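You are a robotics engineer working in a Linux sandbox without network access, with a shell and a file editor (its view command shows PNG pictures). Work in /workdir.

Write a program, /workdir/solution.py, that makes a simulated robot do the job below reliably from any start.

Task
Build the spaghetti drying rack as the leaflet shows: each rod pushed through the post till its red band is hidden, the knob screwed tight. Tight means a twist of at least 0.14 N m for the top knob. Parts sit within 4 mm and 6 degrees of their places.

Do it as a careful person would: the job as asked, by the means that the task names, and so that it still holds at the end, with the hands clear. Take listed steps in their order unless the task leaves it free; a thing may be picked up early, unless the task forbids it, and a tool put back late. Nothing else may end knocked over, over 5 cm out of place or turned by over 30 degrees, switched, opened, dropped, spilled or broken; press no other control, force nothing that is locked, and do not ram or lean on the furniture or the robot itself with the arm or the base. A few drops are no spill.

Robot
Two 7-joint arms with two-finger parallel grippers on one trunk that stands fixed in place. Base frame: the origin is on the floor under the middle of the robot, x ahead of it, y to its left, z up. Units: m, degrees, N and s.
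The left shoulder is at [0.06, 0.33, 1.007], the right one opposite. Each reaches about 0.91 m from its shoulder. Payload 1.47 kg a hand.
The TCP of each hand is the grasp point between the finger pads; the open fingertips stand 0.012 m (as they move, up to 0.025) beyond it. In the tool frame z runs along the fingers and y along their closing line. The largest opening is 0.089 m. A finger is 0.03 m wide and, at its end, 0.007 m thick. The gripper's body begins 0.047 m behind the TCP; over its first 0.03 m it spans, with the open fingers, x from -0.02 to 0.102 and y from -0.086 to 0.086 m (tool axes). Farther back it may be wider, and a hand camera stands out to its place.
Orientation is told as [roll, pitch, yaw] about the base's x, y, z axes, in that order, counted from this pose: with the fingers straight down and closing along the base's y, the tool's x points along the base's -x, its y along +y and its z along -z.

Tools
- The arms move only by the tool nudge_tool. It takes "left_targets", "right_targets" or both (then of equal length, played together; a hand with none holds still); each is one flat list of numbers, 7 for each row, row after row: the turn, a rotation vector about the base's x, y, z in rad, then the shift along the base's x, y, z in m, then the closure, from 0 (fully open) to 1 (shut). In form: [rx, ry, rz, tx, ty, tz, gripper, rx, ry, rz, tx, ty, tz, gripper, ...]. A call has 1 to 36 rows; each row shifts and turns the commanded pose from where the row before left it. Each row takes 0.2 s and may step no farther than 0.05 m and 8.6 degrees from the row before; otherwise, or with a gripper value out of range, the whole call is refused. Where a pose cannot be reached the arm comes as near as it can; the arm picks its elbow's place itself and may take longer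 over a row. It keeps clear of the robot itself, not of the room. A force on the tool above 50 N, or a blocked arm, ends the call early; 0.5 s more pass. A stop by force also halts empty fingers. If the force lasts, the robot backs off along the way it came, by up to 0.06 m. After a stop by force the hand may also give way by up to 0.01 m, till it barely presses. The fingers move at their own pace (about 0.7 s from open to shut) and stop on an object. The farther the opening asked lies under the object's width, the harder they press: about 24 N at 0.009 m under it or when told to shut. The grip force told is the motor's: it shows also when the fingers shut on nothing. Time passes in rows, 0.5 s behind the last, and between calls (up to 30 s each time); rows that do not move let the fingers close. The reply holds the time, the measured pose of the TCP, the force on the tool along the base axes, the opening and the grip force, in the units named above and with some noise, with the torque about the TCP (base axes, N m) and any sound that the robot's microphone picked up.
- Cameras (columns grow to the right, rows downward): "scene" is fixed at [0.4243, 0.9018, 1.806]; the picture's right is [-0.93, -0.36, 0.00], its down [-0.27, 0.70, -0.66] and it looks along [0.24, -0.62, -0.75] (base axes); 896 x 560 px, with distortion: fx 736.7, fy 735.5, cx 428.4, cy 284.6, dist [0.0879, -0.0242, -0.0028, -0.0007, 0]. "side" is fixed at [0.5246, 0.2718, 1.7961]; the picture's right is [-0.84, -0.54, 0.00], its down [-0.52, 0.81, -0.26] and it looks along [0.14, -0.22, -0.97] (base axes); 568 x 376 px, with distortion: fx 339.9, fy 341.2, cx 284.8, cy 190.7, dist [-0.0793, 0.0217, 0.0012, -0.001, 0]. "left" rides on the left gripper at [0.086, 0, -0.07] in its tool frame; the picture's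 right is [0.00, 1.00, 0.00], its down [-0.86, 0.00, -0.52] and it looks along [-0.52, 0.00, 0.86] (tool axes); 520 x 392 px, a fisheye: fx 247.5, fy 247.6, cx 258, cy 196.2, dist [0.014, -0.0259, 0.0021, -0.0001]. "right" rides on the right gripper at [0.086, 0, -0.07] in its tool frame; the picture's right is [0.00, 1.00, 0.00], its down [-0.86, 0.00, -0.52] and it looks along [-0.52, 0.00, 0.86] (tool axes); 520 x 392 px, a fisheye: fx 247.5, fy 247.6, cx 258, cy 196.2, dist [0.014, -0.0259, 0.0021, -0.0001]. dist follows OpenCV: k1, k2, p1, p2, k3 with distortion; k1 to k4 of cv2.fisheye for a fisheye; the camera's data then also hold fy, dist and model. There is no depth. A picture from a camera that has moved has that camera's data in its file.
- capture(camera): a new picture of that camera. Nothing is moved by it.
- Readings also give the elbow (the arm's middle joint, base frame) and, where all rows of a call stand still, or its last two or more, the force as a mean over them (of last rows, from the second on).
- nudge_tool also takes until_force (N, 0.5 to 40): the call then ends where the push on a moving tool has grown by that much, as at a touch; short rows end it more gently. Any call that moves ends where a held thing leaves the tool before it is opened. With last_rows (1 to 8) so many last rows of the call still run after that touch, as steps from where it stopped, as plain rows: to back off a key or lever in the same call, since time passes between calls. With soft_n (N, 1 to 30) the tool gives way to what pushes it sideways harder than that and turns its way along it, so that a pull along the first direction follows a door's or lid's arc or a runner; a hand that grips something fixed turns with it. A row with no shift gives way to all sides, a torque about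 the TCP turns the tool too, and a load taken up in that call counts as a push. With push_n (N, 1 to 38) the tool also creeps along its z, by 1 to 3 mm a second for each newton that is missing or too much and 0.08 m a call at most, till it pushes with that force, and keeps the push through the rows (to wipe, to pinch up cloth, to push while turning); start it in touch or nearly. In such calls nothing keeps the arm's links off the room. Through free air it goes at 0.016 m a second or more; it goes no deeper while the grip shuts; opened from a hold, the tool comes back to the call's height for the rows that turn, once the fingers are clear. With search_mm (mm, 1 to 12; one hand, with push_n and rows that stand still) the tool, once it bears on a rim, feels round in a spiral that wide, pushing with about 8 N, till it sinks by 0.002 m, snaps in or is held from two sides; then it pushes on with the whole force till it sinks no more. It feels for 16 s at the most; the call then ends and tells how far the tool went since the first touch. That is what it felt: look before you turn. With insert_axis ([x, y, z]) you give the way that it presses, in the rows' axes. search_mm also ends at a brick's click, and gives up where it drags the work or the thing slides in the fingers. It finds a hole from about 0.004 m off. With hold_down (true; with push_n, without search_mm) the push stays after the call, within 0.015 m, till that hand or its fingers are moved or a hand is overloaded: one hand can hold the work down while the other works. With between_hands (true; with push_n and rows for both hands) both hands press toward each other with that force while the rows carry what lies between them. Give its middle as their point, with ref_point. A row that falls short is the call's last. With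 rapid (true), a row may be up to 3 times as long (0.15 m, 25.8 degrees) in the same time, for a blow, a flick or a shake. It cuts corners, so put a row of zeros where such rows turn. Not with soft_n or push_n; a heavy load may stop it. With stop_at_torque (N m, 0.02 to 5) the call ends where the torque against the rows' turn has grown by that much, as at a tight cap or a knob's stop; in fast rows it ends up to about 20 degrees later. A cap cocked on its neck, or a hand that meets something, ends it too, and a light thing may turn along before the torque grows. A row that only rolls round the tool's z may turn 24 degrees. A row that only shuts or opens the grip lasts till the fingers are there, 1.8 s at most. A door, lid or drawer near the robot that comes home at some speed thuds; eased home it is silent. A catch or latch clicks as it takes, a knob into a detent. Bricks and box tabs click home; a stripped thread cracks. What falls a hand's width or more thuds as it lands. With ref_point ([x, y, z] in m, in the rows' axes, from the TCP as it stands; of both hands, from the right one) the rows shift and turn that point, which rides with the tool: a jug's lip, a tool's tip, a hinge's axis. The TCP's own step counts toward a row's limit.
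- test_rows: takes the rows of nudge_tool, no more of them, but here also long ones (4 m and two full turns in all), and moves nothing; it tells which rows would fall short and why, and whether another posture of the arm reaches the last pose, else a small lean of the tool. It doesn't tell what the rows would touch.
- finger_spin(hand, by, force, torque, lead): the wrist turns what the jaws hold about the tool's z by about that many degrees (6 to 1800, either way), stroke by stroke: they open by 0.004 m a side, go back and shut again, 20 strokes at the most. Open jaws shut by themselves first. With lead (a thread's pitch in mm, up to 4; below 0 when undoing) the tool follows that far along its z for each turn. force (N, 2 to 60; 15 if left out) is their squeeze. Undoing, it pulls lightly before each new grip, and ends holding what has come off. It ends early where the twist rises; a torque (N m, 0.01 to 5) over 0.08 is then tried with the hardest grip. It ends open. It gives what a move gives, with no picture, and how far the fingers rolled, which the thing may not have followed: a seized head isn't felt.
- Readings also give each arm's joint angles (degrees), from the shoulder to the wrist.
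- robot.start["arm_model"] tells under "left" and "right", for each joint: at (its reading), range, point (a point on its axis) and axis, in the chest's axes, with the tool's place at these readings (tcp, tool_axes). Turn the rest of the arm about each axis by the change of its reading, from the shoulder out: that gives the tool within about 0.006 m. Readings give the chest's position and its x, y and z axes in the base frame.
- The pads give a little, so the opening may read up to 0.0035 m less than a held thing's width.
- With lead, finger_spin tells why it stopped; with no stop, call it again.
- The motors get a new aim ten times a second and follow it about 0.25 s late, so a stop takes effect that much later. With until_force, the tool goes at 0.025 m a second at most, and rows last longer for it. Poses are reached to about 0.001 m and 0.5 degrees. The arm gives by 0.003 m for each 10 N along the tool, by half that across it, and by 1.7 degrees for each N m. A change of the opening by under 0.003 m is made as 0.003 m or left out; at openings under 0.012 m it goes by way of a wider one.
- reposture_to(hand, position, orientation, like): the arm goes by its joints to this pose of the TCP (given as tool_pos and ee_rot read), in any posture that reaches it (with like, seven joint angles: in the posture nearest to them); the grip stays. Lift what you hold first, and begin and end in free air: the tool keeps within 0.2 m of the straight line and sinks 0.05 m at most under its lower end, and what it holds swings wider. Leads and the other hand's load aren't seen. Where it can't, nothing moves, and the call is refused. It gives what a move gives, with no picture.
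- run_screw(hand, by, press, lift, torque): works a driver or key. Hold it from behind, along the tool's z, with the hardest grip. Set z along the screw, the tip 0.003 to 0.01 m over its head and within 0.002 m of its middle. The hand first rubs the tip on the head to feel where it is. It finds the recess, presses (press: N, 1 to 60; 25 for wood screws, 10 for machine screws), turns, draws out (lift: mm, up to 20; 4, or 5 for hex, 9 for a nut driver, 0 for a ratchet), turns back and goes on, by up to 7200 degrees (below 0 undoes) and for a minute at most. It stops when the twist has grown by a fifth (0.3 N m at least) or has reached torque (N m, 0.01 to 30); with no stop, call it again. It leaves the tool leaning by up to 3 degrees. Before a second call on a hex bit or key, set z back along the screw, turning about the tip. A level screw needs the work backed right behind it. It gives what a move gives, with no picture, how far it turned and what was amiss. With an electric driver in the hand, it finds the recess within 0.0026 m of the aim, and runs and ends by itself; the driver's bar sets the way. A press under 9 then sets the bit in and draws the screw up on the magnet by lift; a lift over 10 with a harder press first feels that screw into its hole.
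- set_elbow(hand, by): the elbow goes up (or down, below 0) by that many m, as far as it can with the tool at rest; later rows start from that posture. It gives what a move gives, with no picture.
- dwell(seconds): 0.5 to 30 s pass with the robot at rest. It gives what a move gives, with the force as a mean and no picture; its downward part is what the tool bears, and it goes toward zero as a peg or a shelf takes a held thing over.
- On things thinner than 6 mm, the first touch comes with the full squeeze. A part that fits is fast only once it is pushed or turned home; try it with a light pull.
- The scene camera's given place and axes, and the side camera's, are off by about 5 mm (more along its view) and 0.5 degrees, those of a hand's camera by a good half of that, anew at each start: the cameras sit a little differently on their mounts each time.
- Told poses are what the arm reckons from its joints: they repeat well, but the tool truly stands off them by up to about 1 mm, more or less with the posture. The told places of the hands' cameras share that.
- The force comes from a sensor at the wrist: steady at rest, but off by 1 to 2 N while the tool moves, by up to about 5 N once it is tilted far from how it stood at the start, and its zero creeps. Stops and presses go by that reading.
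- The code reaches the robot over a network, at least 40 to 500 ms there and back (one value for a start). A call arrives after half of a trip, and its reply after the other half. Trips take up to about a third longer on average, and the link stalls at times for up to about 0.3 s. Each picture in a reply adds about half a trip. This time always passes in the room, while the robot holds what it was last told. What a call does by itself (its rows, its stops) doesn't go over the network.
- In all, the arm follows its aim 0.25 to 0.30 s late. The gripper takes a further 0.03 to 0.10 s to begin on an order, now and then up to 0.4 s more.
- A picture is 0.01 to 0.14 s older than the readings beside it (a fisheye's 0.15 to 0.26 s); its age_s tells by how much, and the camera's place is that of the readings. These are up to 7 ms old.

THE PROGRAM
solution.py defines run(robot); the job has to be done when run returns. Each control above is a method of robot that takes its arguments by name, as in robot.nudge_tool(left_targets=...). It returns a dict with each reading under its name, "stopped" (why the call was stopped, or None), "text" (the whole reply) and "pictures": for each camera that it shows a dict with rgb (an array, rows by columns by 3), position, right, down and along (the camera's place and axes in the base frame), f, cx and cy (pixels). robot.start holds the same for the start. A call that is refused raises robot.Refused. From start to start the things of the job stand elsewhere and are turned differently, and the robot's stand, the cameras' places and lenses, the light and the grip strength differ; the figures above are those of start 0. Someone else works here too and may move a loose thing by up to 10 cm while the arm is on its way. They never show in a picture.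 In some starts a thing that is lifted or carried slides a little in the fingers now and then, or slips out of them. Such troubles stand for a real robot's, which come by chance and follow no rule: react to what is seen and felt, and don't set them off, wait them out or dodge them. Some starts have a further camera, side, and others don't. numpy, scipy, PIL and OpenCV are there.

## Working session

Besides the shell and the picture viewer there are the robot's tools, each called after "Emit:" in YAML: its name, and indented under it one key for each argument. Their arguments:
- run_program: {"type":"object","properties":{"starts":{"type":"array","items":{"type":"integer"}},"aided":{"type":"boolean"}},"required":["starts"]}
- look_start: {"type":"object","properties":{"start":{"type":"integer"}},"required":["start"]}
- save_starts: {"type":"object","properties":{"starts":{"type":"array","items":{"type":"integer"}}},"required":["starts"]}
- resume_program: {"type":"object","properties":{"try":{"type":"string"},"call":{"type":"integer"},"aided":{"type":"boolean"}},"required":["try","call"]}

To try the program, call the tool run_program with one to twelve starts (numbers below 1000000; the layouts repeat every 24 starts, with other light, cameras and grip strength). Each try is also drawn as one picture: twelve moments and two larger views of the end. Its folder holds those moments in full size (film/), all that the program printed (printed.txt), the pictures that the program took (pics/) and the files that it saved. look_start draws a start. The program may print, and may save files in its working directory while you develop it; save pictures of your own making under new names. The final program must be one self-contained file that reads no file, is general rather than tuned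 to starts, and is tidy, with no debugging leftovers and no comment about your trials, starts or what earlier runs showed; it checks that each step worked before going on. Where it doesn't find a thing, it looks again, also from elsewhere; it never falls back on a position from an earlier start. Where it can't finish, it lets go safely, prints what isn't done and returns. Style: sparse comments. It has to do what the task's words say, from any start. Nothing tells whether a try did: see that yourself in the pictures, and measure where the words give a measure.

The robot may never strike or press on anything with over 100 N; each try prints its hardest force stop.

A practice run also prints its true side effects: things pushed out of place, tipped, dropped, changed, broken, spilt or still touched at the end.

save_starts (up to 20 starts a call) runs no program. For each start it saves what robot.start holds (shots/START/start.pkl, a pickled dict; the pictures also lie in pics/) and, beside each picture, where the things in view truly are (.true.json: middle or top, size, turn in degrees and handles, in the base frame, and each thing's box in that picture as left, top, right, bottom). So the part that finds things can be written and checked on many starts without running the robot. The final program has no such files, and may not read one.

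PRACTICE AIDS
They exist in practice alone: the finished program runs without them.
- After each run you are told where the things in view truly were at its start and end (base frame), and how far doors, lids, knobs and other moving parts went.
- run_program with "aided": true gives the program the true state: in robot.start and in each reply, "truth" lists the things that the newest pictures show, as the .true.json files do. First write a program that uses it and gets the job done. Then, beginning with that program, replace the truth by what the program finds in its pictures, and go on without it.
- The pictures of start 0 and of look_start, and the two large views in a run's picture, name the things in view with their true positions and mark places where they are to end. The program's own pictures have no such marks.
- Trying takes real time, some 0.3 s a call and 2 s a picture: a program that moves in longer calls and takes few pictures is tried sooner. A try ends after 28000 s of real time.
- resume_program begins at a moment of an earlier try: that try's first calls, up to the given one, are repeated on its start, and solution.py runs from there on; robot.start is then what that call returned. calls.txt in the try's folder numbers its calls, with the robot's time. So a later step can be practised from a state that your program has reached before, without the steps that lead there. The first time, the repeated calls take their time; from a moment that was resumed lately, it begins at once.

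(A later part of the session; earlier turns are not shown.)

```bash
cd /workdir; sed -n 284,456p src/g_job.py
```

```text
        self.loose.remove(post)
        seen = self.see_post([self.look(hand) for hand in HANDS])
        if not seen:
            self.loose.append(post)
            raise Failed('the post does not stand in the feet')
        for hand in (RIGHT, LEFT):
            self.go_home(hand)

    def see_post(self, views):
        seat = self.base.pose @ shift(z=FOOT_H)
        post = Body(Post(seated=True), seat)
        fit(views, [post], [give((1, 1, 3), (1.5, 1.5, 3))], [self.base], reach=5)
        if post.score > 0.55 and angle(post.axis, EZ) < 4 and norm(post.at - seat[:3, 3]) < 0.004:
            self.post = self.add(post)
        return self.post is post

    def over_post(self, heading, height):
        return hand_at(self.post_top() + height * EZ, heading)

    def grip_height(self):
        """Where to take the post, from its top: deep, but above the rods that lie across the fingers."""
        return -0.012 if self.post.shape.filled < RODS - 2 else -0.004

    def hold_post(self, heading):
        """Takes the post by its top, with the camera towards heading."""
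        self.grip(LEFT, 0.06)
        if norm(self.aim[LEFT][:3, 3] - self.post_top()) > 0.025:
            self.approach(LEFT, self.over_post(heading, 0.05))
            self.fit_rack([self.look(LEFT)], reach=5)
        self.go(LEFT, self.over_post(heading, self.grip_height()), speed=0.08)
        self.fit_rack([self.look(LEFT)])
        self.go(LEFT, self.over_post(heading, self.grip_height()), speed=0.05)
        if not Post.grips[0] < self.grip(LEFT) < Post.grips[1]:
            raise Failed('the fingers missed the post')

    def spin_rack(self, degrees, lift=0.0):
        """Turns the hand that holds the post, rising by lift to ease the feet; gives how far the rack followed."""
        top, start, yaw = self.post_top(), self.aim[LEFT], azimuth(self.base.axis)
        shares = np.linspace(0, 1, int(abs(degrees) / 3) + 2)
        poses = [shift(z=lift * (0.3 + 0.7 * s)) @ turn(EZ, degrees * s, top) @ start for s in shares]
        if not self.play(LEFT, poses + [poses[-1]] + [turn(EZ, degrees, top) @ start] * (3 if lift else 1)):
            raise Failed('the rack does not turn')
        views, tries = [self.look(LEFT)], []
        for a in degrees - np.sign(degrees) * np.arange(-2, abs(degrees) + 3, 3):
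            tries.append([Body(self.base.shape, turn(EZ, a, self.base.at) @ self.base.pose),
                          Body(self.post.shape, turn(EZ, a, top) @ self.post.pose)])
            fit(views, tries[-1], [STANDING_FOOT, SEATED_POST], reach=4)
        base, post = max(tries, key=lambda pair: pair[0].score + pair[1].score)
        posts = [Body(post.shape, post.pose @ turn(EZ, play)) for play in (0, -4, 4)]
        for post in posts:
            fit(views, [post], [SEATED_POST], [base], reach=4)
        self.base.pose, self.post.pose = base.pose, best_of(posts).pose
        self.fit_rack(views)
        return wrap(azimuth(self.base.axis) - yaw)

    def turn_rack(self, line):
        """Turns the rack until the direction line() lies along the rods' heading, and keeps hold of it."""
        for _ in range(10):
            need = wrap(ROD_HEADING - azimuth(line()), 180)
            swing = wrap(azimuth(self.aim[LEFT][:3, 0]) - ROD_HEADING)
            too_deep = self.aim[LEFT][2, 3] < self.post_top()[2] + self.grip_height() - 0.005
            if self.closure[LEFT] < 1 or abs(swing + need) > 20 or too_deep:
                need += np.sign(need) * POST_LAG * (abs(need) > 5)
                swing = np.clip(-1.3 * need, -60, 36)
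                self.hold_post(ROD_HEADING + swing)
            if abs(need) <= 5:
                return
            degrees = np.clip(need, -20 - swing, 20 - swing)
            if abs(self.spin_rack(degrees, self.lift)) < abs(degrees) / 2 - POST_LAG:
                self.lift = 0.005
        raise Failed('the rack does not turn')

    def hole(self, k):
        pose = self.post.pose @ hole_frame(k)
        return pose if pose[:3, 2] @ bearing(ROD_HEADING) > 0 else pose @ turn(EY, 180)

    def rod_grasps(self, rod):
        """Grasps from behind by which the right hand can take a loose rod and push it into the next hole."""
        if rod.axis @ bearing(20) < 0:
            rod.pose = rod.pose @ turn(EY, 180)
        hole, under = self.hole(self.post.shape.filled), np.clip(rod.at[2] - self.table - 0.0025, 0.003, 0.008)
        for offset, tilt in ROD_GRASPS:
            grasp = axis_grasp(rod, -offset, 1, tilt, corner_depth(tilt, under))
            if (self.can_take(RIGHT, rod, grasp, 0.02) and self.reaches(RIGHT, hole @ grasp)
                    and self.clearance(RIGHT, hole @ grasp, 0.02) > 0.002):
                yield grasp

    def rod_grasp(self, rod):
        return next(self.rod_grasps(rod), None)

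    def push_rod(self):
        k, rods = self.post.shape.filled, self.parts(Rod)
        if not rods:
            raise Failed('no loose rod is in sight')
        self.turn_rack(lambda: self.hole(k)[:3, 2])
        for rod in sorted(rods, key=lambda rod: -rod.at[1]):
            if self.rod_grasp(rod) is not None:
                self.take(RIGHT, rod, self.rod_grasps(rod), 0.02)
                return self.thread_rod(rod)
        rod = max(rods, key=lambda rod: rod.at[2] - 0.05 * rod.at[0])
        grasps = [axis_grasp(rod, -sense * offset, sense, tilt, corner_depth(tilt, 0.0035))
                  for offset in (0, 0.05, 0.1) for tilt in (0, 30, 50) for sense in (1, -1)]
        self.bring(rod, grasps, 0.02, RIGHT, self.rod_grasp)

    def sight_rod(self, rod, reach):
        view = self.look(RIGHT)
        self.check_hold(rod, [view])
        self.fit_rack([view], reach)

    def thread_rod(self, rod):
        """Brings a held rod's tip into the lowest empty hole, and slides it on from there."""
        k, entry = self.post.shape.filled, ROD_L / 2 + POST_R

        def short_by(distance, offset=0.0):
            return self.hole(k) @ frame(offset - distance * EZ) @ inv(rod.pose)

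        self.travel(RIGHT, short_by(entry + 0.03))
        self.sight_rod(rod, 4)
        for offset in 1.8 * SEARCH[:6]:
            self.go(RIGHT, short_by(entry + 0.006), speed=0.06)
            self.sight_rod(rod, 2)
            way, start = self.hole(k)[:3, 2], short_by(entry + 0.004, offset)
            self.go(RIGHT, start, speed=0.04)
            self.home_in(RIGHT, start, apply(rod.pose, (0, 0, ROD_L / 2)), within=0.0006, free=way)
            idle = self.force(RIGHT)
            self.feel(RIGHT, way * 0.016, 4, step=0.002)
            if (self.tool(RIGHT) - start)[:3, 3] @ way > 0.011 and self.slide_rod(rod, idle):
                return self.leave_rod(rod)
            self.go(RIGHT, frame(way * ((start - self.tool(RIGHT))[:3, 3] @ way)) @ self.tool(RIGHT), speed=0.05)
            self.fit_rack([self.look(hand) for hand in HANDS], reach=5)
        raise Failed('the rod does not go into its hole')

    def slide_rod(self, rod, idle):
        """Slides a held rod along its hole until the band is in the post; idle is the force read in free air."""
        k = self.post.shape.filled
        way = self.hole(k)[:3, 2]

        def left():
            return (self.hole(k) - rod.world(self.tools()))[:3, 3] @ way

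        def push(short):
            stops = 0
            for _ in range(4):
                if abs(left() - short) < (0.004 if short else 0.0006) or short and stops == 2:
                    break
                stops += self.feel(RIGHT, way * (left() - short), 12, step=0.005)
                if self.width(RIGHT) < 0.006:
                    raise Failed('the rod slipped out')
                across = np.cross(way, np.cross(self.force(RIGHT) - idle, way))
                if norm(across) > 2:
                    self.move(RIGHT, frame(unit(across) * min(0.0003 * norm(across), 0.0015)) @ self.aim[RIGHT])
            return stops

        push(0.016)
        if left() > 0.05:
            return False
        try:
            self.sight_rod(rod, 2)
        finally:
            self.checks_due = 2 if push(0) else 0
            self.let_go(rod)
        return True

    def leave_rod(self, rod):
        """Takes the right hand off a rod that is in the post, and looks whether red shows."""
        rods = self.post.shape.rods
        way = self.hole(len(rods))[:3, 2]
        self.loose.remove(rod)
        self.post.shape = Post(rods + [0.0], seated=True)
        self.go(RIGHT, frame(-0.03 * way + 0.04 * EZ) @ self.aim[RIGHT], speed=0.08)
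        due, self.checks_due = self.checks_due, 2
        views = [self.look(hand) for hand in HANDS]
        self.fit_rack(views)
```

```bash
cd /workdir; cat src/e_arm.py src/f_work.py
```

```text
# ---------------------------------------------------------------- arms

HANDS = LEFT, RIGHT = 'left', 'right'
FINGERS_DOWN = np.diag([-1.0, 1.0, -1.0])
OPEN, SPEED = 0.089, 0.24
EASY_POSTURES = np.array([(45, -45, -37, 140, -40, 45, 20), (-135, 45, 143, 140, -40, 45, 20)])


class Chain:
    """One arm's kinematics, for telling what it can reach."""

    def __init__(self, start, hand):
        model = start['arm_model'][hand]
        chest = frame(start['chest position'], Rotation.from_matrix(np.array(start['chest axes']).T).as_matrix())
        self.at, self.limits = np.radians(model['at']), np.radians(model['range'])
        self.points, self.axes = apply(chest, model['point']), unit(np.array(model['axis']) @ chest[:3, :3].T)
        self.tool = chest @ frame(model['tcp'], Rotation.from_matrix(np.array(model['tool_axes']).T).as_matrix())
        self.shoulder, self.roll_sense = self.points[0], self.axes[6] @ self.tool[:3, 2]

    def forward(self, joints):
        turns = Rotation.from_rotvec(self.axes * (joints - self.at)[:, None]).as_matrix()
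        pose, points, axes = np.eye(4), [], []
        for point, axis, rot in zip(self.points, self.axes, turns):
            points.append(apply(pose, point)), axes.append(pose[:3, :3] @ axis)
            pose = pose @ frame(point - rot @ point, rot)
        return pose @ self.tool, np.array(points), np.array(axes)

    def descend(self, goal, joints, rounds=60):
        joints = np.array(joints, float)
        for _ in range(rounds):
            tool, points, axes = self.forward(joints)
            error = step_between(tool, goal) * (1, 1, 1, 0.3, 0.3, 0.3)
            slopes = np.vstack([np.cross(axes, tool[:3, 3] - points).T, 0.3 * axes.T])
            inverse = slopes.T @ inv(slopes @ slopes.T + 1e-4 * np.eye(6))
            relax = -joints * (0, 0, 0.4, 0, 0.02, 0, 0)
            change = inverse @ error + relax - inverse @ (slopes @ relax)
            joints = np.clip(joints + change * min(1, 0.3 / max(abs(change).max(), 1e-9)),
                             self.limits[:, 0] + 0.05, self.limits[:, 1] - 0.05)
            if abs(change).max() < 2e-3:
                break
        return joints if norm(error) < 0.002 else None

    def reaches(self, goal):
        wrist = apply(goal, (0, 0, -0.247)) - self.shoulder
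        sign = self.axes[0, 2]
        facing = sign * np.radians(azimuth(wrist))
        level = hand_at((0, 0, 0), azimuth(wrist), angle(goal[:3, 2], -EZ))
        roll = sign * np.arctan2(level[:3, 1] @ goal[:3, 0], level[:3, 0] @ goal[:3, 0])
        for side, bend in ((0, 0.9), (0, -0.9), (1.2, 0.9), (-1.2, 0.9)):
            joints = self.descend(goal, (facing, 0.4, 0, 1.6, side, bend, np.clip(roll - side, -2.9, 2.9)))
            if joints is not None and abs(joints[4]) < 2.4:
                return True
        return False


class Arms:
    """Moves the hands and takes pictures."""

    def __init__(self, robot):
        self.robot, self.reading = robot, dict(robot.start)
        self.mounts = {camera: np.zeros(6) for camera in (*HANDS, 'scene')}
        self.chains = {h: Chain(robot.start, h) for h in HANDS}
        self.aim = {h: self.tool(h) for h in HANDS}
        self.closure = {h: 0.0 for h in HANDS}
        self.stopped, self.text = None, ''

    def tool(self, hand):
        rot = Rotation.from_euler('xyz', self.reading[hand + '_ee_rot'], degrees=True).as_matrix()
        return frame(self.reading[hand + '_tool_pos'], rot @ FINGERS_DOWN)

    def tools(self):
        return {h: self.tool(h) for h in HANDS}

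    def width(self, hand):
        return self.reading[hand + '_width']

    def force(self, hand):
        return np.array(self.reading[hand + '_contact_force'])

    def joints(self, hand):
        return np.array(self.reading[hand + '_joint angles'])

    def strained(self, hand):
        joints = self.joints(hand)
        return (abs(joints[::2]) > (155, 155, 110, 120)).any() or joints[5] < 10

    def call(self, control, **arguments):
        reply = getattr(self.robot, control)(**arguments)
        self.reading.update(reply)
        self.stopped, self.text = reply.get('stopped'), reply.get('text', '')
        return reply

    def look(self, camera):
        """A picture taken with both hands at rest, since it is older than the readings."""
        for _ in range(4):
            before = self.tools()
            time.sleep(0.3)
            picture = self.call('capture', camera=camera)['pictures'][camera]
            drift = abs(np.array([step_between(before[h], self.tool(h)) for h in HANDS]))
            if drift[:, :3].max() < 0.0008 and drift[:, 3:].max() < 0.004:
                break
        return View(camera, picture, self.tools(), {h: self.width(h) for h in HANDS}, self.mounts)

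    def rows(self, hand, poses):
        steps = [step_between(a, b) for a, b in zip([self.aim[hand]] + poses, poses)]
        return {hand + '_targets': [float(x) for step in steps for x in (*step[3:], *step[:3], self.closure[hand])]}

    def path(self, hand, goals, speed):
        """Straight lines through the goals, easing in and out, as poses for rows."""
        poses, last = [], self.aim[hand]
        for goal in goals:
            step = step_between(last, goal)
            n = int(np.ceil(1.5 * max(norm(step[:3]) / (0.2 * speed), np.degrees(norm(step[3:])) / 8.4, 1e-3)))
            t = np.arange(1, n + 1) / n
            poses += [stepped(last, step * s) for s in t * t * (3 - 2 * t)]
            last = goal
        return poses

    def can_follow(self, hand, goals):
        poses = self.path(hand, goals, SPEED)
        return 'fall short' not in self.robot.test_rows(**self.rows(hand, poses if len(poses) <= 36 else goals))['text']

    def play(self, hand, poses, **options):
        """Sends poses as rows; False if the call ended early."""
        for i in range(0, len(poses), 36):
            self.call('nudge_tool', **self.rows(hand, poses[i:i + 36]), **options)
            early = self.stopped or 'out of reach' in self.text
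            self.aim[hand] = self.tool(hand) if early or 'push_n' in options else poses[i:i + 36][-1]
            if early:
                return False
        return True

    def move(self, hand, *goals, speed=SPEED):
        """False if the hand was stopped on the way."""
        return self.play(hand, self.path(hand, goals, speed) + [goals[-1]] * 2)

    def go(self, hand, *goals, speed=SPEED):
        """A move through free air that has to arrive."""
        if not self.move(hand, *goals, speed=speed):
            raise Failed(f'the {hand} hand did not arrive ({self.stopped or "out of reach"})')
        miss = step_between(self.tool(hand), goals[-1])
        if (norm(miss[:3]) > 0.002 or norm(miss[3:]) > 0.012) and norm(self.force(hand)) < 6:
            self.aim[hand] = self.tool(hand)
            self.move(hand, goals[-1], speed=speed)

    def home_in(self, hand, goal, point=(0, 0, 0), within=0.0004, free=None):
        """Works round the arm's dead band until a point of the tool frame is at its place."""
        for _ in range(8):
            miss = apply(goal, point) - apply(self.tool(hand), point)
            if free is not None:
                miss -= free * (miss @ free)
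            if norm(miss) < within:
                break
            aim = frame(0.6 * miss) @ self.aim[hand]
            away = frame(0.003 * (-goal[:3, 2] if free is None else -free)) @ aim
            self.play(hand, [away, aim, aim, aim])

    def feel(self, hand, way, force, step=0.004):
        """Moves along way until a touch; True if there was one."""
        n = int(np.ceil(norm(way) / step))
        poses = [frame(np.asarray(way) * i / n) @ self.aim[hand] for i in range(1, n + 1)]
        return not self.play(hand, poses, until_force=force)

    def push_to(self, hand, miss):
        """Shifts the hand until miss(), the shift that is still wanted, has all but gone."""
        for _ in range(4):
            if norm(miss()) > 0.0006 and self.feel(hand, miss(), 15, step=0.005):
                return

    def grip(self, hand, width=0.0):
        self.closure[hand] = float(np.clip(1 - width / OPEN, 0, 1))
        self.play(hand, [self.aim[hand]])
        return self.width(hand)

    def repose(self, hand, goal):
        """Goes to the goal by the joints, in a posture far from their ends; False if there is no such way."""
        angles = Rotation.from_matrix(goal[:3, :3] @ FINGERS_DOWN).as_euler('xyz', degrees=True)
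        for like in sorted(EASY_POSTURES, key=lambda joints: norm(joints - self.joints(hand))):
            try:
                self.call('reposture_to', hand=hand, position=goal[:3, 3].tolist(), orientation=angles.tolist(),
                          like=like.tolist())
            except self.robot.Refused:
                continue
            self.aim[hand] = self.tool(hand) if self.stopped else goal
            return not self.stopped
        return False


# ---------------------------------------------------------------- looking round, picking and placing

HOME = {LEFT: hand_at((0.47, 0.33, 1.07), -10, 42), RIGHT: hand_at((0.47, -0.30, 1.07), 10, 42)}
SIDES = (0, 55), (-55, 15), (55, 15), (-35, 50), (35, 50), (0, 10), (-70, 55), (70, 55)
ALOFT, BOARD_H = 1.27, 0.03
LATTICE = np.mgrid[-1:1:3j, -1:1:5j, -1:1:9j].reshape(3, -1).T
SWEEP = np.hypot(FOOT_L, FOOT_W) / 2
HELD, SLID = give((1.5, 1, 1.5), (0.7, 3, 0.7)), give((8, 2, 8), (2, 15, 2))


def other_hand(hand):
    return RIGHT if hand == LEFT else LEFT


def between(a, b):
    """Poses on the straight way from a to b."""
    step = step_between(a, b)
    n = int(max(norm(step[:3]) / 0.015, norm(step[3:]) / 0.08)) + 1
    return [stepped(a, step * i / n) for i in range(1, n + 1)]


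def at_height(pose, z):
    return frame((*pose[:2, 3], max(z, pose[2, 3])), pose[:3, :3])


def resting_give(body):
    """How far a fit may move a loose part."""
    if isinstance(body.shape, Knob):
        return give(4, 0.1) if abs(body.axis[2]) > 0.7 else give(3, (8, 8, 0.1))
    if isinstance(body.shape, Post):
        return give(3, (1, 2, 8))
    return give(3, (1, 2, 0.1)) if isinstance(body.shape, Rod) else give(3, (0.3, 1, 3))


class Workshop(Arms):
    """Knows where the parts are, and moves them without touching others."""

    def __init__(self, robot):
        super().__init__(robot)
        self.loose, self.built, self.lost, self.came_from = [], [], [], {}
        self.table, self.table_edge, self.bare, self.site = 0.0, 0.0, None, None

    @property
    def bodies(self):
        return self.built + self.loose

    def parts(self, kind):
        return [body for body in self.loose if isinstance(body.shape, kind)]

    def gaps(self, hand, pose, width=None, ignore=()):
        """The room that the hand and its load would have at that pose to each solid, the table first."""
        tools, other = {**self.tools(), hand: pose}, other_hand(hand)
        moving = placed(pose, gripper_solids(width or self.width(hand)) + [HAND_CAMERA])
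        moving += solids_of([b for b in self.bodies if b.hand == hand], tools)
        fixed = [box((0.7, 0, self.table - 0.5), (1, 1, 0.5))]
        fixed += placed(tools[other], gripper_solids(self.width(other)) + [HAND_CAMERA])
        return gaps(moving, fixed + solids_of([b for b in self.bodies if b.hand != hand and b not in ignore], tools))

    def clearance(self, hand, pose, width=None, ignore=()):
        return self.gaps(hand, pose, width, ignore).min()

    def fits(self, hand, pose, width, ignore=()):
        """Whether the hand is clear at that pose, also of the boards and whatever else lies on the table."""
        solids = placed(pose, gripper_solids(width)[:2] + [HAND_CAMERA])
        points = np.vstack([apply(at, LATTICE * half) for at, half in solids])
        low = points[(points[:, 2] < self.table + BOARD_H) & (points[:, 0] > self.table_edge + 0.012)]
        cells = np.clip(np.round((low - GRID[0, 0])[:, :2] / CELL).astype(int), 0, np.array(self.bare.shape) - 1)
        return self.bare[tuple(cells.T)].all() and self.clearance(hand, pose, width, ignore) > 0.0015

    def reaches(self, hand, *poses):
        return all(self.chains[hand].reaches(pose) for pose in poses)

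    def routes(self, hand, start, goal):
        yield [goal]
        top, outward = max(start[2, 3], goal[2, 3]), np.sign(HOME[hand][1, 3]) * EY
        for z in (top, top + 0.04, top + 0.1, top + 0.2):
            over = [at_height(start, z), at_height(goal, z)]
            yield over + [goal]
            yield [shift(z=0.05) @ stepped(over[0], step_between(*over) / 3) @ turn(EY, -23), goal]
            for aside in (frame(-0.12 * EX), frame(0.15 * outward - 0.05 * EX)):
                yield [over[0], aside @ stepped(over[0], step_between(*over) / 2), over[1], goal]
            for aside in (frame(0.07 * outward), frame(-0.07 * EX)):
                yield [aside @ start, aside @ over[0], over[1], goal]
                yield [over[0], aside @ over[1], aside @ goal, goal]
                yield [aside @ start, aside @ over[0], aside @ over[1], aside @ goal, goal]
        yield [at_height(start, top), HOME[hand], at_height(goal, top), goal]

    def is_free(self, hand, poses, room, floor=0.0):
        """Whether the hand keeps that much room on the straight ways through the poses, or what it has at the ends."""
        first, last = (self.gaps(hand, pose) for pose in (poses[0], poses[-1]))
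        least = np.minimum(room + floor * (np.arange(len(first)) == 0), np.minimum(first, np.maximum(last, 0)) - 0.002)
        return all((self.gaps(hand, pose) >= least).all() for a, b in zip(poses, poses[1:]) for pose in between(a, b))

    def find_route(self, hand, goal):
        """The first route that is free and within the arm's reach."""
        start = self.aim[hand]
        routes = [[b for a, b in zip([start] + route, route) if norm(step_between(a, b)) > 1e-6] or [goal]
                  for route in self.routes(hand, start, goal)]
        for room in (0.015, 0.006, 0.002):
            for i, route in enumerate(routes):
                if route and self.is_free(hand, [start] + route, room, floor=0.02):
                    if self.can_follow(hand, route):
                        return route
                    routes[i] = None
        raise Failed(f'no free way for the {hand} hand')

    def travel(self, hand, goal):
        """Goes to the goal, and by another route from where a joint comes to its end."""
        for retries in (2, 1, 0):
            route = self.find_route(hand, goal)
            try:
                return self.go(hand, *route)
            except Failed:
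                if self.stopped or not retries:
                    raise

    def approach(self, hand, goal):
        """Takes an empty hand to the goal, by way of its lookout if the arm's posture calls for that."""
        if self.strained(hand):
            self.go_home(hand)
        try:
            self.travel(hand, goal)
        except Failed:
            self.go_home(hand)
            self.relax(hand)
            self.travel(hand, goal)

    def withdraw(self, hand):
        """Backs an empty hand away from what is between its fingers."""
        now = self.aim[hand]
        ways = [now @ shift(z=-0.06), shift(z=0.06) @ now, shift(z=0.03) @ now @ shift(z=-0.05), shift(z=0.22) @ now]
        ways.sort(key=lambda way: -round(min(0.004, *(self.clearance(hand, p) for p in between(now, way))), 3))
        for way in ways:
            if self.clearance(hand, way) > 0.01 and self.is_free(hand, [now, way], 0) and self.can_follow(hand, [way]):
                self.feel(hand, (way - now)[:3, 3], 8, step=0.005)
                return

    def go_home(self, hand):
        """Takes the hand to its lookout, with the joints away from their ends."""
        roll = self.joints(hand)[6] * self.chains[hand].roll_sense
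        unwound = self.aim[hand] @ turn(EZ, -0.8 * roll)
        if abs(roll) > 140 and min(self.clearance(hand, pose) for pose in between(self.aim[hand], unwound)) > 0.01:
            self.move(hand, unwound)
        try:
            self.travel(hand, HOME[hand])
        except Failed:
            return self.relax(hand)
        if self.strained(hand):
            self.relax(hand)

    def relax(self, hand):
        """Changes the arm's posture high above everything, since the hand swings wide on that way."""
        up = at_height(self.aim[hand], ALOFT)
        if self.is_free(hand, [self.aim[hand], up], 0.008):
            self.move(hand, up)
        if self.tool(hand)[2, 3] > ALOFT - 0.05:
            self.repose(hand, at_height(HOME[hand], ALOFT))
        self.travel(hand, HOME[hand])

    def close_views(self, hand, point, count, depth=0.14, sides=SIDES):
        """Pictures of a point from several sides (heading, tilt), as far as the hand gets there."""
        views = []
        for heading, tilt in sides:
            pose = hand_at(point, heading, tilt, depth)
            room = self.gaps(hand, pose)
            if len(views) < count and room.min() > 0.02 and room[0] > 0.04 and self.reaches(hand, pose):
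                try:
                    self.travel(hand, pose)
                    views.append(self.look(hand))
                except Failed:
                    continue
        return views

    def find_loose(self, views, shapes):
        """Adds the rods that lie about and those of the parts named that are not known yet."""
        shapes = [shape for shape in shapes if not self.parts(type(shape))]
        hand_views = [view for view in views if view.camera in HANDS][::-1]
        self.loose += find_rods(hand_views, self.table, self.built, self.parts(Rod))
        self.loose += find_bars(views, self.table, [s for s in shapes if not isinstance(s, Knob)], self.bodies)
        knob = any(isinstance(s, Knob) for s in shapes) and find_knob(views, self.table, self.bodies)
        self.loose += [knob] if knob else []

    def lose(self, body):
        """Forgets a part that is not where it was thought, and notes where to look for it."""
        self.lost.append(apply(body.world(self.tools()), (0, 0, body.shape.middle)))
        self.loose.remove(body)

    def calibrate(self):
        """Finds the parts, and from them how the hands' cameras sit on their mounts; gives the pictures."""
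        self.mounts.update({camera: np.zeros(6) for camera in self.mounts})
        for hand in (RIGHT, LEFT):
            if not self.repose(hand, HOME[hand]):
                self.go_home(hand)
        views, scene = [self.look(hand) for hand in HANDS], self.look('scene')
        self.table, self.loose = part_level(views + [scene]) - FOOT_H, []
        self.find_loose(views, [LowerFoot(), UpperFoot(), Post()])
        for hand in HANDS:
            near = [b.middle for b in self.loose if isinstance(b.shape, Rod) == (hand == RIGHT)]
            if not near:
                raise Failed('the parts are not in sight')
            views += self.close_views(hand, np.minimum(np.mean(near, 0), (0.68, 1, 1)), 3)
            self.go_home(hand)
        for reach in (10, 4):
            fit(views, self.loose, [3 * resting_give(b) for b in self.loose], reach=reach, calibrate=HANDS)
        self.loose = []
        self.find_loose(views, [LowerFoot(), UpperFoot(), Post(), Knob()])
        if not self.loose:
            raise Failed('the parts are not in sight')
        fit(views, self.loose, [resting_give(b) for b in self.loose], reach=3, calibrate=HANDS)
        self.loose = [body for body in self.loose if body.score > 0.42]
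        return views, scene

    def first_look(self):
        """Finds the parts, the table's height and where it is bare."""
        for least in (0.78, 0.72, 0.0):
            views, scene = self.calibrate()
            bars = self.parts((LowerFoot, UpperFoot, Post))
            if sum(body.score for body in bars) >= 3 * least:
                break
        self.table = min((b.middle[2] - b.shape.rests for b in bars), default=self.table)
        for reach in (15, 5):
            fit([scene], self.loose, [give(0.1, 0.01)] * len(self.loose), reach=reach, calibrate=('scene',))
        self.bare = bare_table(views + [scene], self.table)
        for body in self.loose:
            if body.middle[2] - body.shape.rests < self.table + 0.004:
                self.bare |= footprint(body, 0.014)
        self.table_edge = GRID[(self.bare[:, abs(GRID[0, :, 1]) < 0.4].mean(1) > 0.5).argmax(), 0, 0]

    def room(self, ignore=()):
        """For each cell, the distance to the nearest thing on the table, and to the table's front edge."""
        inset = GRID[..., 0] - self.table_edge
        free = self.bare | (inset < 0.012)
        for body in self.bodies:
            if body.hand is None and body not in ignore:
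                free = free & ~footprint(body, 0.003)
        return cv2.distanceTransform(free.astype(np.uint8), cv2.DIST_L2, 5) * CELL, inset

    def spots(self, body, radius, near, offsets=((0, 0, 0),)):
        """Places, the nearest first, at which the table is free that far round each of the offsets."""
        room, inset = self.room([body])
        free = (room > radius) & (inset > 0.0)
        if self.built:
            free &= norm((GRID - self.built[0].at)[..., :2], axis=-1) > SWEEP + radius
        fits = inset > 0.045
        for offset in offsets:
            fits &= np.roll(free, -np.round(np.divide(offset[:2], CELL)).astype(int), (0, 1))
        points = GRID[::6, ::6][fits[::6, ::6]] + self.table * EZ
        return sorted(points, key=lambda point: norm(point[:2] - near[:2]))

    def refit(self, views, body):
        """Corrects a loose part's pose from close pictures; the last one has to show it."""
        fit(views, [body], [resting_give(body)], self.bodies, reach=5)
        fit(views[-1:], [body], [give(0.3, 0.1)], self.bodies, reach=1.5)
        if body.score < 0.6:
            self.lose(body)
            raise Failed(f'the {body.shape.name} is not where it was')

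    def check_hold(self, body, views=None):
        """Measures how the part sits in the fingers, which may have changed."""
        views = views or [self.look(body.hand)]
        if self.width(body.hand) < 0.006:
            raise Failed(f'the {body.shape.name} slipped out')
        slid, others = Body(body.shape, body.pose, body.hand), [b for b in self.bodies if b is not body]
        fit(views, [body], [HELD], others, reach=3)
        fit(views, [slid], [SLID], others, reach=12)
        slide(views, slid, along(body.shape.axis, 0.01 if isinstance(body.shape, Knob) else 0.06), others)
        fit(views, [slid], [SLID], others)
        if slid.score > body.score + 0.06:
            body.pose, body.score = slid.pose, slid.score
        if body.score < 0.45:
            raise Failed(f'the {body.shape.name} does not sit well in the fingers')

    def can_take(self, hand, body, grasp, opening):
        poses = [shift(z=height) @ body.pose @ grasp for height in (0, 0.03, 0.07)]
        above = solids_of([b for b in self.loose if b is not body], self.tools())
        buried = gaps(placed(shift(z=0.014) @ body.pose, body.shape.solids), above).min() < -0.002
        clear = not buried and all(self.fits(hand, pose, opening, [body]) for pose in poses)
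        return clear and self.reaches(hand, poses[0], poses[-1])

    def reach_down(self, hand, body, grasp, opening):
        """Lowers the open fingers round a loose part; False if they meet something on the way."""
        self.approach(hand, shift(z=0.075) @ body.pose @ grasp)
        self.grip(hand, opening)
        views = [self.look(hand)]
        self.refit(views, body)
        self.go(hand, shift(z=0.035) @ body.pose @ grasp)
        self.refit(views + [self.look(hand)], body)
        goal = body.pose @ grasp
        self.go(hand, shift(z=0.03) @ goal, speed=0.05)
        for _ in range(2):
            self.feel(hand, (0, 0, (goal - self.aim[hand])[2, 3]), 4)
            if self.tool(hand)[2, 3] < goal[2, 3] + 0.004:
                return True
        self.go(hand, shift(z=0.06) @ goal, speed=0.1)
        return False

    def take(self, hand, body, grasps, opening):
        """Picks a loose part up by the first of the grasps (tool poses in its frame) that the fingers get to."""
        if not any(self.reach_down(hand, body, grasp, opening) for grasp in grasps):
            self.lose(body)
            raise Failed(f'the fingers met something above the {body.shape.name}')
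        if not body.shape.grips[0] < self.grip(hand) < body.shape.grips[1]:
            self.grip(hand, opening)
            self.lose(body)
            raise Failed(f'the fingers missed the {body.shape.name}')
        self.came_from[hand] = body.pose, opening
        body.pose, body.hand = inv(self.tool(hand)) @ body.pose, hand
        self.go(hand, shift(z=0.04) @ self.aim[hand], speed=0.1)
        self.check_hold(body)

    def let_go(self, body):
        hand = body.hand
        body.pose, body.hand = body.world(self.tools()), None
        self.grip(hand, self.came_from.pop(hand)[1])

    def put(self, body, place):
        """Sets a held part down and takes the hand away."""
        hand = body.hand
        self.travel(hand, shift(z=0.04) @ place @ inv(body.pose))
        self.check_hold(body)
        self.go(hand, shift(z=0.008) @ place @ inv(body.pose), speed=0.08)
        self.feel(hand, (0, 0, -0.014), 3, step=0.002)
        if self.width(hand) < 0.006:
            raise Failed(f'the {body.shape.name} slipped out')
        self.let_go(body)
        self.go(hand, shift(z=0.07) @ self.aim[hand], speed=0.12)
        body.pose = frame((*body.at[:2], place[2, 3]), place[:3, :3])

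    def can_put(self, hand, body, pose, opening):
        return self.fits(hand, pose, opening, [body]) and self.reaches(hand, pose, shift(z=0.07) @ pose)

    def carry(self, body, options, first=LEFT):
        """Moves a loose part by the first of the options (grasp, opening, places) that a hand can manage."""
        for grasp, opening, places in options:
            for hand in (first, other_hand(first)):
                if self.can_take(hand, body, grasp, opening):
                    for place in places:
                        if self.can_put(hand, body, place @ grasp, opening):
                            self.make_way(hand)
                            self.take(hand, body, [grasp], opening)
                            self.put(body, place)
                            return hand
        self.draw_near(body)
        raise Failed(f'the {body.shape.name} lay out of reach')

    def draw_near(self, body):
        """Hooks the open fingers behind a part and draws it towards the robot."""
        half = FOOT_W / 2 if body.shape.axis is EX else body.shape.rests
        for hand in sorted(HANDS, key=lambda h: norm(body.middle - self.chains[h].shoulder)):
            radial = unit((body.middle - self.chains[hand].shoulder) * (1, 1, 0))
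            across = unit(np.cross(EZ, body.axis))
            across *= np.sign(across @ radial)
            for tilt in (30, 42, 55):
                behind = half + 0.008 + 0.016 * np.tan(np.radians(tilt))
                corner = body.middle + behind * across - (body.shape.rests - 0.012) * EZ * (body.shape.rests > 0.012)
                hook = hand_at(corner, azimuth(across), tilt, tip_reach(OPEN)) @ shift(x=0.015)
                if (self.clearance(hand, hook, OPEN, ignore=[body]) > 0.002
                        and self.reaches(hand, hook, shift(z=0.05) @ hook)):
                    self.make_way(hand)
                    self.grip(hand, OPEN)
                    self.travel(hand, shift(z=0.05) @ hook)
                    self.refit([self.look(hand)], body)
                    if not self.feel(hand, (0, 0, -0.05), 4):
                        self.feel(hand, -0.11 * across, 8, step=0.005)
                        self.go(hand, frame(0.01 * across) @ self.aim[hand], speed=0.05)
                    return self.go(hand, shift(z=0.06) @ self.aim[hand], speed=0.1)

    def make_way(self, hand):
        self.rest(other_hand(hand))

    def rest(self, hand):
        if norm(step_between(self.aim[hand], HOME[hand])) > 0.01 or self.closure[hand]:
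            self.free_hand(hand)

    def free_hand(self, hand):
        """Puts back what the hand holds, or lets go of the rack, and takes the hand to its lookout."""
        self.aim[hand] = self.tool(hand)
        for body in [b for b in self.loose if b.hand == hand]:
            if self.width(hand) > 0.006:
                self.put_back(body)
            self.lose(body)
        if self.closure[hand] == 1:
            self.grip(hand, max(self.width(hand) + 0.022 * (self.width(hand) > 0.015), 0.02))
        if self.table and self.clearance(hand, self.aim[hand]) < 0.02:
            self.withdraw(hand)
        self.go_home(hand)
        self.grip(hand, OPEN)

    def put_back(self, body):
        hand = body.hand
        try:
            if self.clearance(hand, self.aim[hand]) < 0.02:
                self.go(hand, shift(z=0.035) @ self.aim[hand], speed=0.08)
            self.travel(hand, shift(z=0.04) @ self.came_from[hand][0] @ inv(body.pose))
        except Failed:
            self.aim[hand] = self.tool(hand)
        self.feel(hand, (0, 0, self.table - self.aim[hand][2, 3]), 3, step=0.005)
        self.let_go(body)
```

```bash
cd /workdir; cat dev/x22.py; cat dev/mk.sh; cat dev/devtail.py; cat dev/z10.py; cat dev/tr.sh dev/short.sh
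```

```text
def _run(robot):
    A=Workshop(robot); h=RIGHT
    A.repose(LEFT,HOME[LEFT])
    J=lambda: np.round(A.joints(h)).astype(int).tolist()
    def home(like):
        Arms.call(A,'reposture_to',hand=h,position=HOME[h][:3,3].tolist(),orientation=Rotation.from_matrix(HOME[h][:3,:3]@FINGERS_DOWN).as_euler('xyz',degrees=True).tolist(),like=list(like)); A.aim[h]=HOME[h]
    for like in EASY_POSTURES.tolist():
      for y,hd in ((-0.31,3),(-0.15,3),(-0.31,-15)):
        pick=hand_at((0.61,y,0.815),hd,58); end=hand_at((0.625,0.065,1.04),80,58); goal=frame(-0.18*bearing(80))@end
        up=at_height(pick,1.04)
        for name,route in (('direct',[goal]),
              ('pitch',[shift(z=.12)@pick@turn(EY,-20),hand_at((0.55,-0.2,1.12),30,25),hand_at((0.58,-0.13,1.12),75,35),goal]),
              ('home',[hand_at((0.5,y,1.07),0,35),goal]),
              ('outward',[hand_at((0.5,y,1.0),-20,40),hand_at((0.5,y,1.1),0,25),goal])):
            home(like)
            A.move(h,shift(z=.035)@pick); A.move(h,shift(z=-.02)@pick); b=J(); A.move(h,pick)
            out=[]; t=A.reading['time_s']
            ok=A.can_follow(h,route+[end])
            for g in route:
                r=A.move(h,g); out.append(J())
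                if not r: break
            print(like[0],y,hd,name,b if name=='direct' else '',ok,r,A.can_follow(h,[end]),out,round(A.reading['time_s']-t,1))
            A.aim[h]=A.tool(h); A.move(h,at_height(A.aim[h],1.15))
    print('end')
#!/bin/sh
# mk.sh [extra files]: builds solution.py from src + extras
cd /workdir; cat src/*.py dev/devtail.py > dev/S.py
if [ $# -gt 0 ]; then cat dev/S.py "$@" > solution.py; else cat src/*.py > solution.py; fi

# ======== dev helpers
import pickle, time, os
np.set_printoptions(precision=4, suppress=True, linewidth=170)
def draw(view, bodies, name, others=(), sc=2):
    im = cv2.resize(view.rgb[:, :, ::-1], None, fx=sc, fy=sc, interpolation=cv2.INTER_CUBIC)
    cam = view.pose
    solids = view.solids + [(b.world(view.tools) @ at, half) for b in list(bodies)+list(others) for at, half in b.shape.solids]
    for b in bodies:
        w = b.world(view.tools); e = b.shape.edges(apply(inv(w), cam[:3, 3])); P = apply(w, e[:, :3]); h = hidden(P, cam[:3, 3], solids)
        for u, hh in zip(view.project(P), h):
            if not hh and abs(u).max()<3000:
                c=np.round(u * sc + (sc-1)/2).astype(int)
                if sc>1: cv2.circle(im, tuple(c), 1, (255, 255, 0), -1)
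                elif 0<=c[0]<im.shape[1] and 0<=c[1]<im.shape[0]: im[c[1],c[0]]=(255,255,0)
    if name: cv2.imwrite(name, im)
    return im
def desc(T):
    return f"p{np.round(T[:3,3]*1000,1)} xaz{azimuth(T[:3,0]):.1f} z{np.round(T[:3,2],3)}"
def rel(T):
    v=untwist(T); return f"{np.round(v[:3]*1000,1)}mm {np.round(np.degrees(v[3:]),1)}deg"
def st(A,h,t=''):
    r=A.reading; print(f"{t} t{r['time_s']} {r[h+'_tool_pos']} {r[h+'_ee_rot']} F{r[h+'_contact_force']} T{r[h+'_wrist_torque']} w{r[h+'_width']} g{r[h+'_gripper_force']}", 'STOP' if A.stopped else '')
_look=Arms.look; _call=Arms.call; _n=[0,0]
def look(self,camera):
    n=_n[1]; v=_look(self,camera); _n[0]+=1; self.truth=self.reading.get('truth'); v.n=_n[0]
    if _n[1]>n+1: print(f'  v{v.n} took {_n[1]-n} pictures')
    pickle.dump(dict(camera=camera,pic=self.reading['pictures'][camera],tools=v.tools,widths=v.widths,truth=self.truth,mounts=dict(self.mounts)),open(f'v{_n[0]:03d}.pkl','wb'))
    return v
def call(self,control,**kw):
    _n[1]+=1
    r=_call(self,control,**kw)
    extra=[l for l in self.text.split('\n') if not l.startswith(('left_','right_','chest','time_s')) and 'joints allow' not in l and 'stops so far' not in l and l!=self.stopped and l.strip()]
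    if control=='capture': return r
    if (self.stopped and "as much as was asked" not in self.stopped) or extra: print(f"  [call {_n[1]} {control} t{self.reading['time_s']}]",self.stopped or "",extra or "",*[np.round(self.reading[h+"_joint angles"]).astype(int).tolist() for h in HANDS if "reach" in self.text and h+"_targets" in kw])
    return r
Arms.look=look; Arms.call=call
def loadv(f,mounts=None):
    o=pickle.load(open(f,'rb')); v=View(o['camera'],o['pic'],o['tools'],o['widths'],o['mounts'] if mounts is None else mounts); v.truth=o['truth']; return v
def tru(A,name):
    return [t for t in (A.truth or []) if t['name']==name and 'centre' in t]
def trs(A,*names):
    print('   truth',[(t['name'],t['centre'],t.get('yaw'),t.get('tilt')) for n in names for t in tru(A,n)])
def terr(b,truth,tools):
    n={'feet':'lower foot','post':'rack post','rod':'drying rod','knob':'top knob'}.get(b.shape.name,b.shape.name)
    c=apply(b.world(tools),(0,0,b.shape.middle)); T=[t for t in truth or [] if t['name']==n and 'centre' in t]
    if not T: return '?'
    return np.round(min((c-t['centre'] for t in T),key=norm)*1e3).astype(int).tolist()
_play=Arms.play; _feel=Arms.feel; _ch=Workshop.check_hold; _fr=Job.fit_rack; _rf=Workshop.refit; _cs=Job.choose_site
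def feel(self,hand,way,force,step=.004):
    a=self.tool(hand); r=_feel(self,hand,way,force,step); print(f'  feel {hand} {norm(way)*1e3:.0f} went {norm((self.tool(hand)-a)[:3,3])*1e3:.1f} {r} F{self.force(hand)}'); return r
def ch(self,body,views=None):
    old=body.pose
    try: _ch(self,body,views)
    finally: print(f'  v{_n[0]} hold {body.shape.name} {body.score:.2f} moved {rel(inv(body.pivot())@inv(old)@body.pose@body.pivot())} err {terr(body,self.truth,self.tools())} w{self.width(body.hand)}')
def fr(self,views,reach=3):
    old=[b.pose for b in (self.base,self.post) if b]
    try: _fr(self,views,reach)
    finally: print(f'  v{_n[0]} rack',*[f'{b.score:.2f} {rel(inv(o)@b.pose)} err {terr(b,self.truth,self.tools())};' for b,o in zip((self.base,self.post),old)], f'tilt {angle(self.post.axis,EZ):.1f}' if self.post else '')
def rf(self,views,body,**k):
    old=body.pose
    try: _rf(self,views,body,**k)
    finally: print(f'  v{_n[0]} refit {body.shape.name} {body.score:.2f} {rel(inv(old)@body.pose)} err {terr(body,self.truth,self.tools())}')
def cs(self):
    _cs(self); print('  site',self.site,'room',self.room([b for b in self.loose if isinstance(b.shape,(LowerFoot,Knob))])[0][tuple(np.round((self.site-GRID[0,0])[:2]/CELL).astype(int))])
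Arms.feel=feel; Workshop.check_hold=ch; Job.fit_rack=fr; Workshop.refit=rf; Job.choose_site=cs
_sv=Job.survey
def sv(self,thorough):
    try: _sv(self,thorough)
    finally: print(f'  v{_n[0]} survey',[(b.shape.name[:3],round(b.score,2),terr(b,self.truth,self.tools())) for b in self.bodies if b.shape.name!='rod' or b.score<.8], 'rods',sum(b.shape.name=='rod' for b in self.loose))
Job.survey=sv
import builtins,sys,traceback
_run=run
def run(robot):
    log=open('log.txt','w'); pr=builtins.print; g=globals()
    g['print']=lambda *a,**k:(pr(*a,**k,file=log),log.flush())
    t=time.time()
    try: _run(robot)
    except Exception: print(traceback.format_exc()[-900:])
    print('real',round(time.time()-t)); 
    pr(open('log.txt').read().strip().split('\n')[-2][:200])
_ns=Job.next_step; _bo=band_offset; _sp=Job.spin_rack; _ka=knob_at; _dn=Workshop.draw_near; _so=stud_offset; _mr=Job.measure_rods; _gh=Workshop.go_home; _rp=Arms.repose; _cr=Job.centre_rod; _br=Job.bring; _tr=threaded_rods
def pack(b): return b and (type(b.shape).__name__, getattr(b.shape,'rods',None), getattr(b.shape,'seated',None), b.pose, b.hand)
def unpack(t): return t and Body(Post(t[1],t[2]) if t[0]=='Post' else globals()[t[0]](), t[3], t[4])
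KEEP='mounts aim closure came_from table table_edge bare site tight checks_due lift lost'.split()
def ns(self):
    r=_ns(self); print('STEP',r[0],self.reading['time_s'],'call',_n[1])
    if self.bare is not None:
        pickle.dump(dict({k:getattr(self,k) for k in KEEP},loose=[pack(b) for b in self.loose],rack=[pack(b) for b in (self.base,self.post,self.knob)],start={k:v for k,v in self.robot.start.items() if k not in('pictures','truth')}),open(f"s{self.reading['time_s']:.0f}.pkl",'wb'))
    return r
def restore(robot,path):
    S=pickle.load(open(path,'rb')); now=dict(robot.start)
    for k,v in S['start'].items(): robot.start.setdefault(k,v)
    J=Job(robot)
    for k in KEEP: setattr(J,k,S.get(k,getattr(J,k)))
    J.table_edge=GRID[(J.bare[:, abs(GRID[0, :, 1]) < 0.4].mean(1) > 0.5).argmax(), 0, 0]
    J.loose=[unpack(t) for t in S['loose']]; J.base,J.post,J.knob=[unpack(t) for t in S['rack']]; J.built=[b for b in (J.base,J.post,J.knob) if b]
    return J
def true_offs(J):
    T=[t for t in J.truth or [] if 'centre' in t]; p=[t for t in T if t['name']=='rack post']; o=[]
    for k in range(J.post.shape.filled if p else 0):
        h=J.post.pose@hole_frame(k); c=[np.array(t['centre']) for t in T if t['name']=='drying rod' and abs(t['centre'][2]-h[2,3])<.009]
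        o.append(round(float((c[0]-p[0]['centre']-J.post.axis*(h[2,3]-p[0]['centre'][2]))@h[:3,2]*1e3),1) if c else None)
    return o
def band_offset(*a):
    r=_bo(*a); print(f'  band {r*1e3:.0f}'); return r
def stud_offset(view,*a):
    r=_so(view,*a); print(f'    stud {view.camera} {np.round(r*1e3,1)}'); return r
def threaded_rods(view,post,known):
    r=_tr(view,post,known); print(f'    v{view.n} rods',*[f'{apply(inv(post.pose@hole_frame(k)),b.at)[2]*1e3:.1f}' if b else '-' for k,b in enumerate(r)]); return r
def mr(self):
    try: _mr(self)
    finally: print('  offs',np.round(np.array(self.post.shape.rods)*1e3,1),'true',true_offs(self))
def cr(self,k,a):
    print('  centre',k+1); _cr(self,k,a)
def sp(self,d,lift=0):
    a=azimuth(self.post.pose[:3,0])
    try: return _sp(self,d,lift)
    finally: print(f'  spin {d:.0f} lift {lift} -> {wrap(azimuth(self.post.pose[:3,0])-a):.0f}; hand {azimuth(self.aim[LEFT][:3,0]):.0f}')
def knob_at(*a):
    r=_ka(*a); print(f'  knob_at {r.score:.2f} mid {np.round(r.middle,3)} axis {np.round(r.axis,2)}'); return r
def dn(self,body):
    print('  draw_near',body.shape.name,np.round(body.middle,3)); return _dn(self,body)
def br(self,body,*a):
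    print('  bring',body.shape.name,np.round(body.middle,3),round(azimuth(body.axis))); return _br(self,body,*a)
def rp(self,hand,goal):
    j=self.joints(hand); r=_rp(self,hand,goal); print('  repose',hand,r,j.astype(int).tolist(),self.joints(hand).astype(int).tolist()); return r
Job.next_step=ns; Job.spin_rack=sp; Workshop.draw_near=dn; Job.measure_rods=mr; Job.centre_rod=cr; Job.bring=br; Arms.repose=rp
from S import *
import S,glob,re,sys,ast
class Fake(Job):
    def __init__(s): s.loose=[]
    def tools(s): return s._t
def sets(run):
    L=open(run+'/log.txt').read().split('\n'); st=None; vs=[]; out=[]
    for l in L:
        m=re.match(r'STEP centring the rods up to rod \d ([\d.]+)',l)
        if m: st=f"{run}/s{float(m[1]):.0f}.pkl"; vs=[]
        m=re.match(r'    v(\d+) rods',l)
        if m: vs.append(int(m[1]))
        m=re.match(r'  offs \[(.*)\] true (\[.*\])',l)
        if m: out.append((st,vs[-3:],np.array(m[1].split(),float),ast.literal_eval(m[2]))); vs=[]
    return out
S.band_offset=S._bo; ALL=[]
E=[];O=[]
runs=sorted(glob.glob('../runs/029_*')+glob.glob('../runs/030_*'))
if len(sys.argv)>2: runs=[r for r in runs if r[-3:] in sys.argv[2:]]
for run in runs:
    for st,ns_,old,true in sets(run):
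        if len(ns_)<3 or None in true: continue
        St=pickle.load(open(st,'rb')); J=Fake(); J.base,J.post,J.knob=[unpack(t) for t in St['rack']]; J.built=[b for b in (J.base,J.post,J.knob) if b]
        views=[loadv(f'{run}/v{n:03d}.pkl') for n in ns_]
        T={t['name']:t for t in views[0].truth if 'centre' in t}
        d=(np.array(T['lower foot']['centre'])-J.base.at)*(1,1,0) if 'lower foot' in T else 0*EX
        if norm(d)>0.006:
            for b in J.built: b.pose=frame(d)@b.pose
        J.post.pose=frame(float(sys.argv[1])*1e-3*bearing(np.random.rand()*360))@J.post.pose
        J.post.shape=Post([0.0]*J.post.shape.filled,True)
        found=[[] for _ in J.post.shape.rods]
        if os.environ.get('PLUMB'): J.post.pose=upright(J.post.at+(J.post.middle-J.post.at)*(1,1,0),azimuth(J.post.pose[:3,0]))
        class K: pass
        k_=K(); k_.truth=views[-1].truth; k_.post=Body(J.post.shape,upright(J.post.at,azimuth(J.post.pose[:3,0]))); t2=true_offs(k_)
        if None not in t2: true=t2
        tl=T['rack post'].get('tilt') if 'rack post' in T else None
        try:
            for v in views:
                S._fr(J,[v],4)
                for k,rod in enumerate(S._tr(v,J.post,J.bodies)):
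                    found[k]+=[apply(inv(J.post.pose@hole_frame(k)),rod.at)[2]*1e3] if rod else []
        except Failed: print(run[-3:],ns_,'lost'); continue
        new=np.array([np.median(f) if f else np.nan for f in found]); e=new-true; o=old-true
        E+=list(e);O+=list(o); [print("   outlier",run[-3:],ns_,k,np.round(f,1),true[k]) for k,f in enumerate(found) if f and abs(np.array(f)-true[k]).max()>4]
        if not abs(e).max()<1.5: print(run[-3:],ns_,tl,round(angle(J.post.axis,EZ),1),'old',np.round(abs(o).max(),1),'new',np.round(e,1),np.round(found[int(np.argmax(np.nan_to_num(abs(e),nan=99)))],1),flush=True)
E=np.array(E);O=np.array(O); print(len(E),'nan',np.isnan(E).sum(),'new',np.nanpercentile(abs(E),[50,90,99,100]),'old',np.percentile(abs(O),[50,90,99,100]))
#!/bin/sh
# tr.sh run [width]: trouble lines of a batch
for d in runs/$1_*; do echo "== $d $(tail -1 $d/log.txt)"; grep -nE "^Trouble|^Clearing|^Looking|Error|\[call|draw_near|rise|band -?[1-9]" $d/log.txt | sed -e 's/; the commanded pose is now the measured one//' -e 's/approached as far as the arm can//' -e 's/(1 is at the shoulder)//' -e 's/nudge_tool //' | cut -c1-${2:-150} | head -${3:-14}; done
#!/bin/sh
# short.sh folder from to [width]
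sed -n "$2,$3p" runs/$1/log.txt | sed -e 's/mm \[/ [/g' -e 's/deg / /g' -e 's/  */ /g' -e 's/\[ /[/g' -e 's/ \]/]/g' -e 's/-0\. /0 /g' -e 's/-0\.\]/0]/g' -e 's/0\. /0 /g' -e 's/0\.\]/0]/g' -e 's/, /,/g' -e 's/; the commanded pose is now the measured one//' | cut -c1-${4:-170}
```

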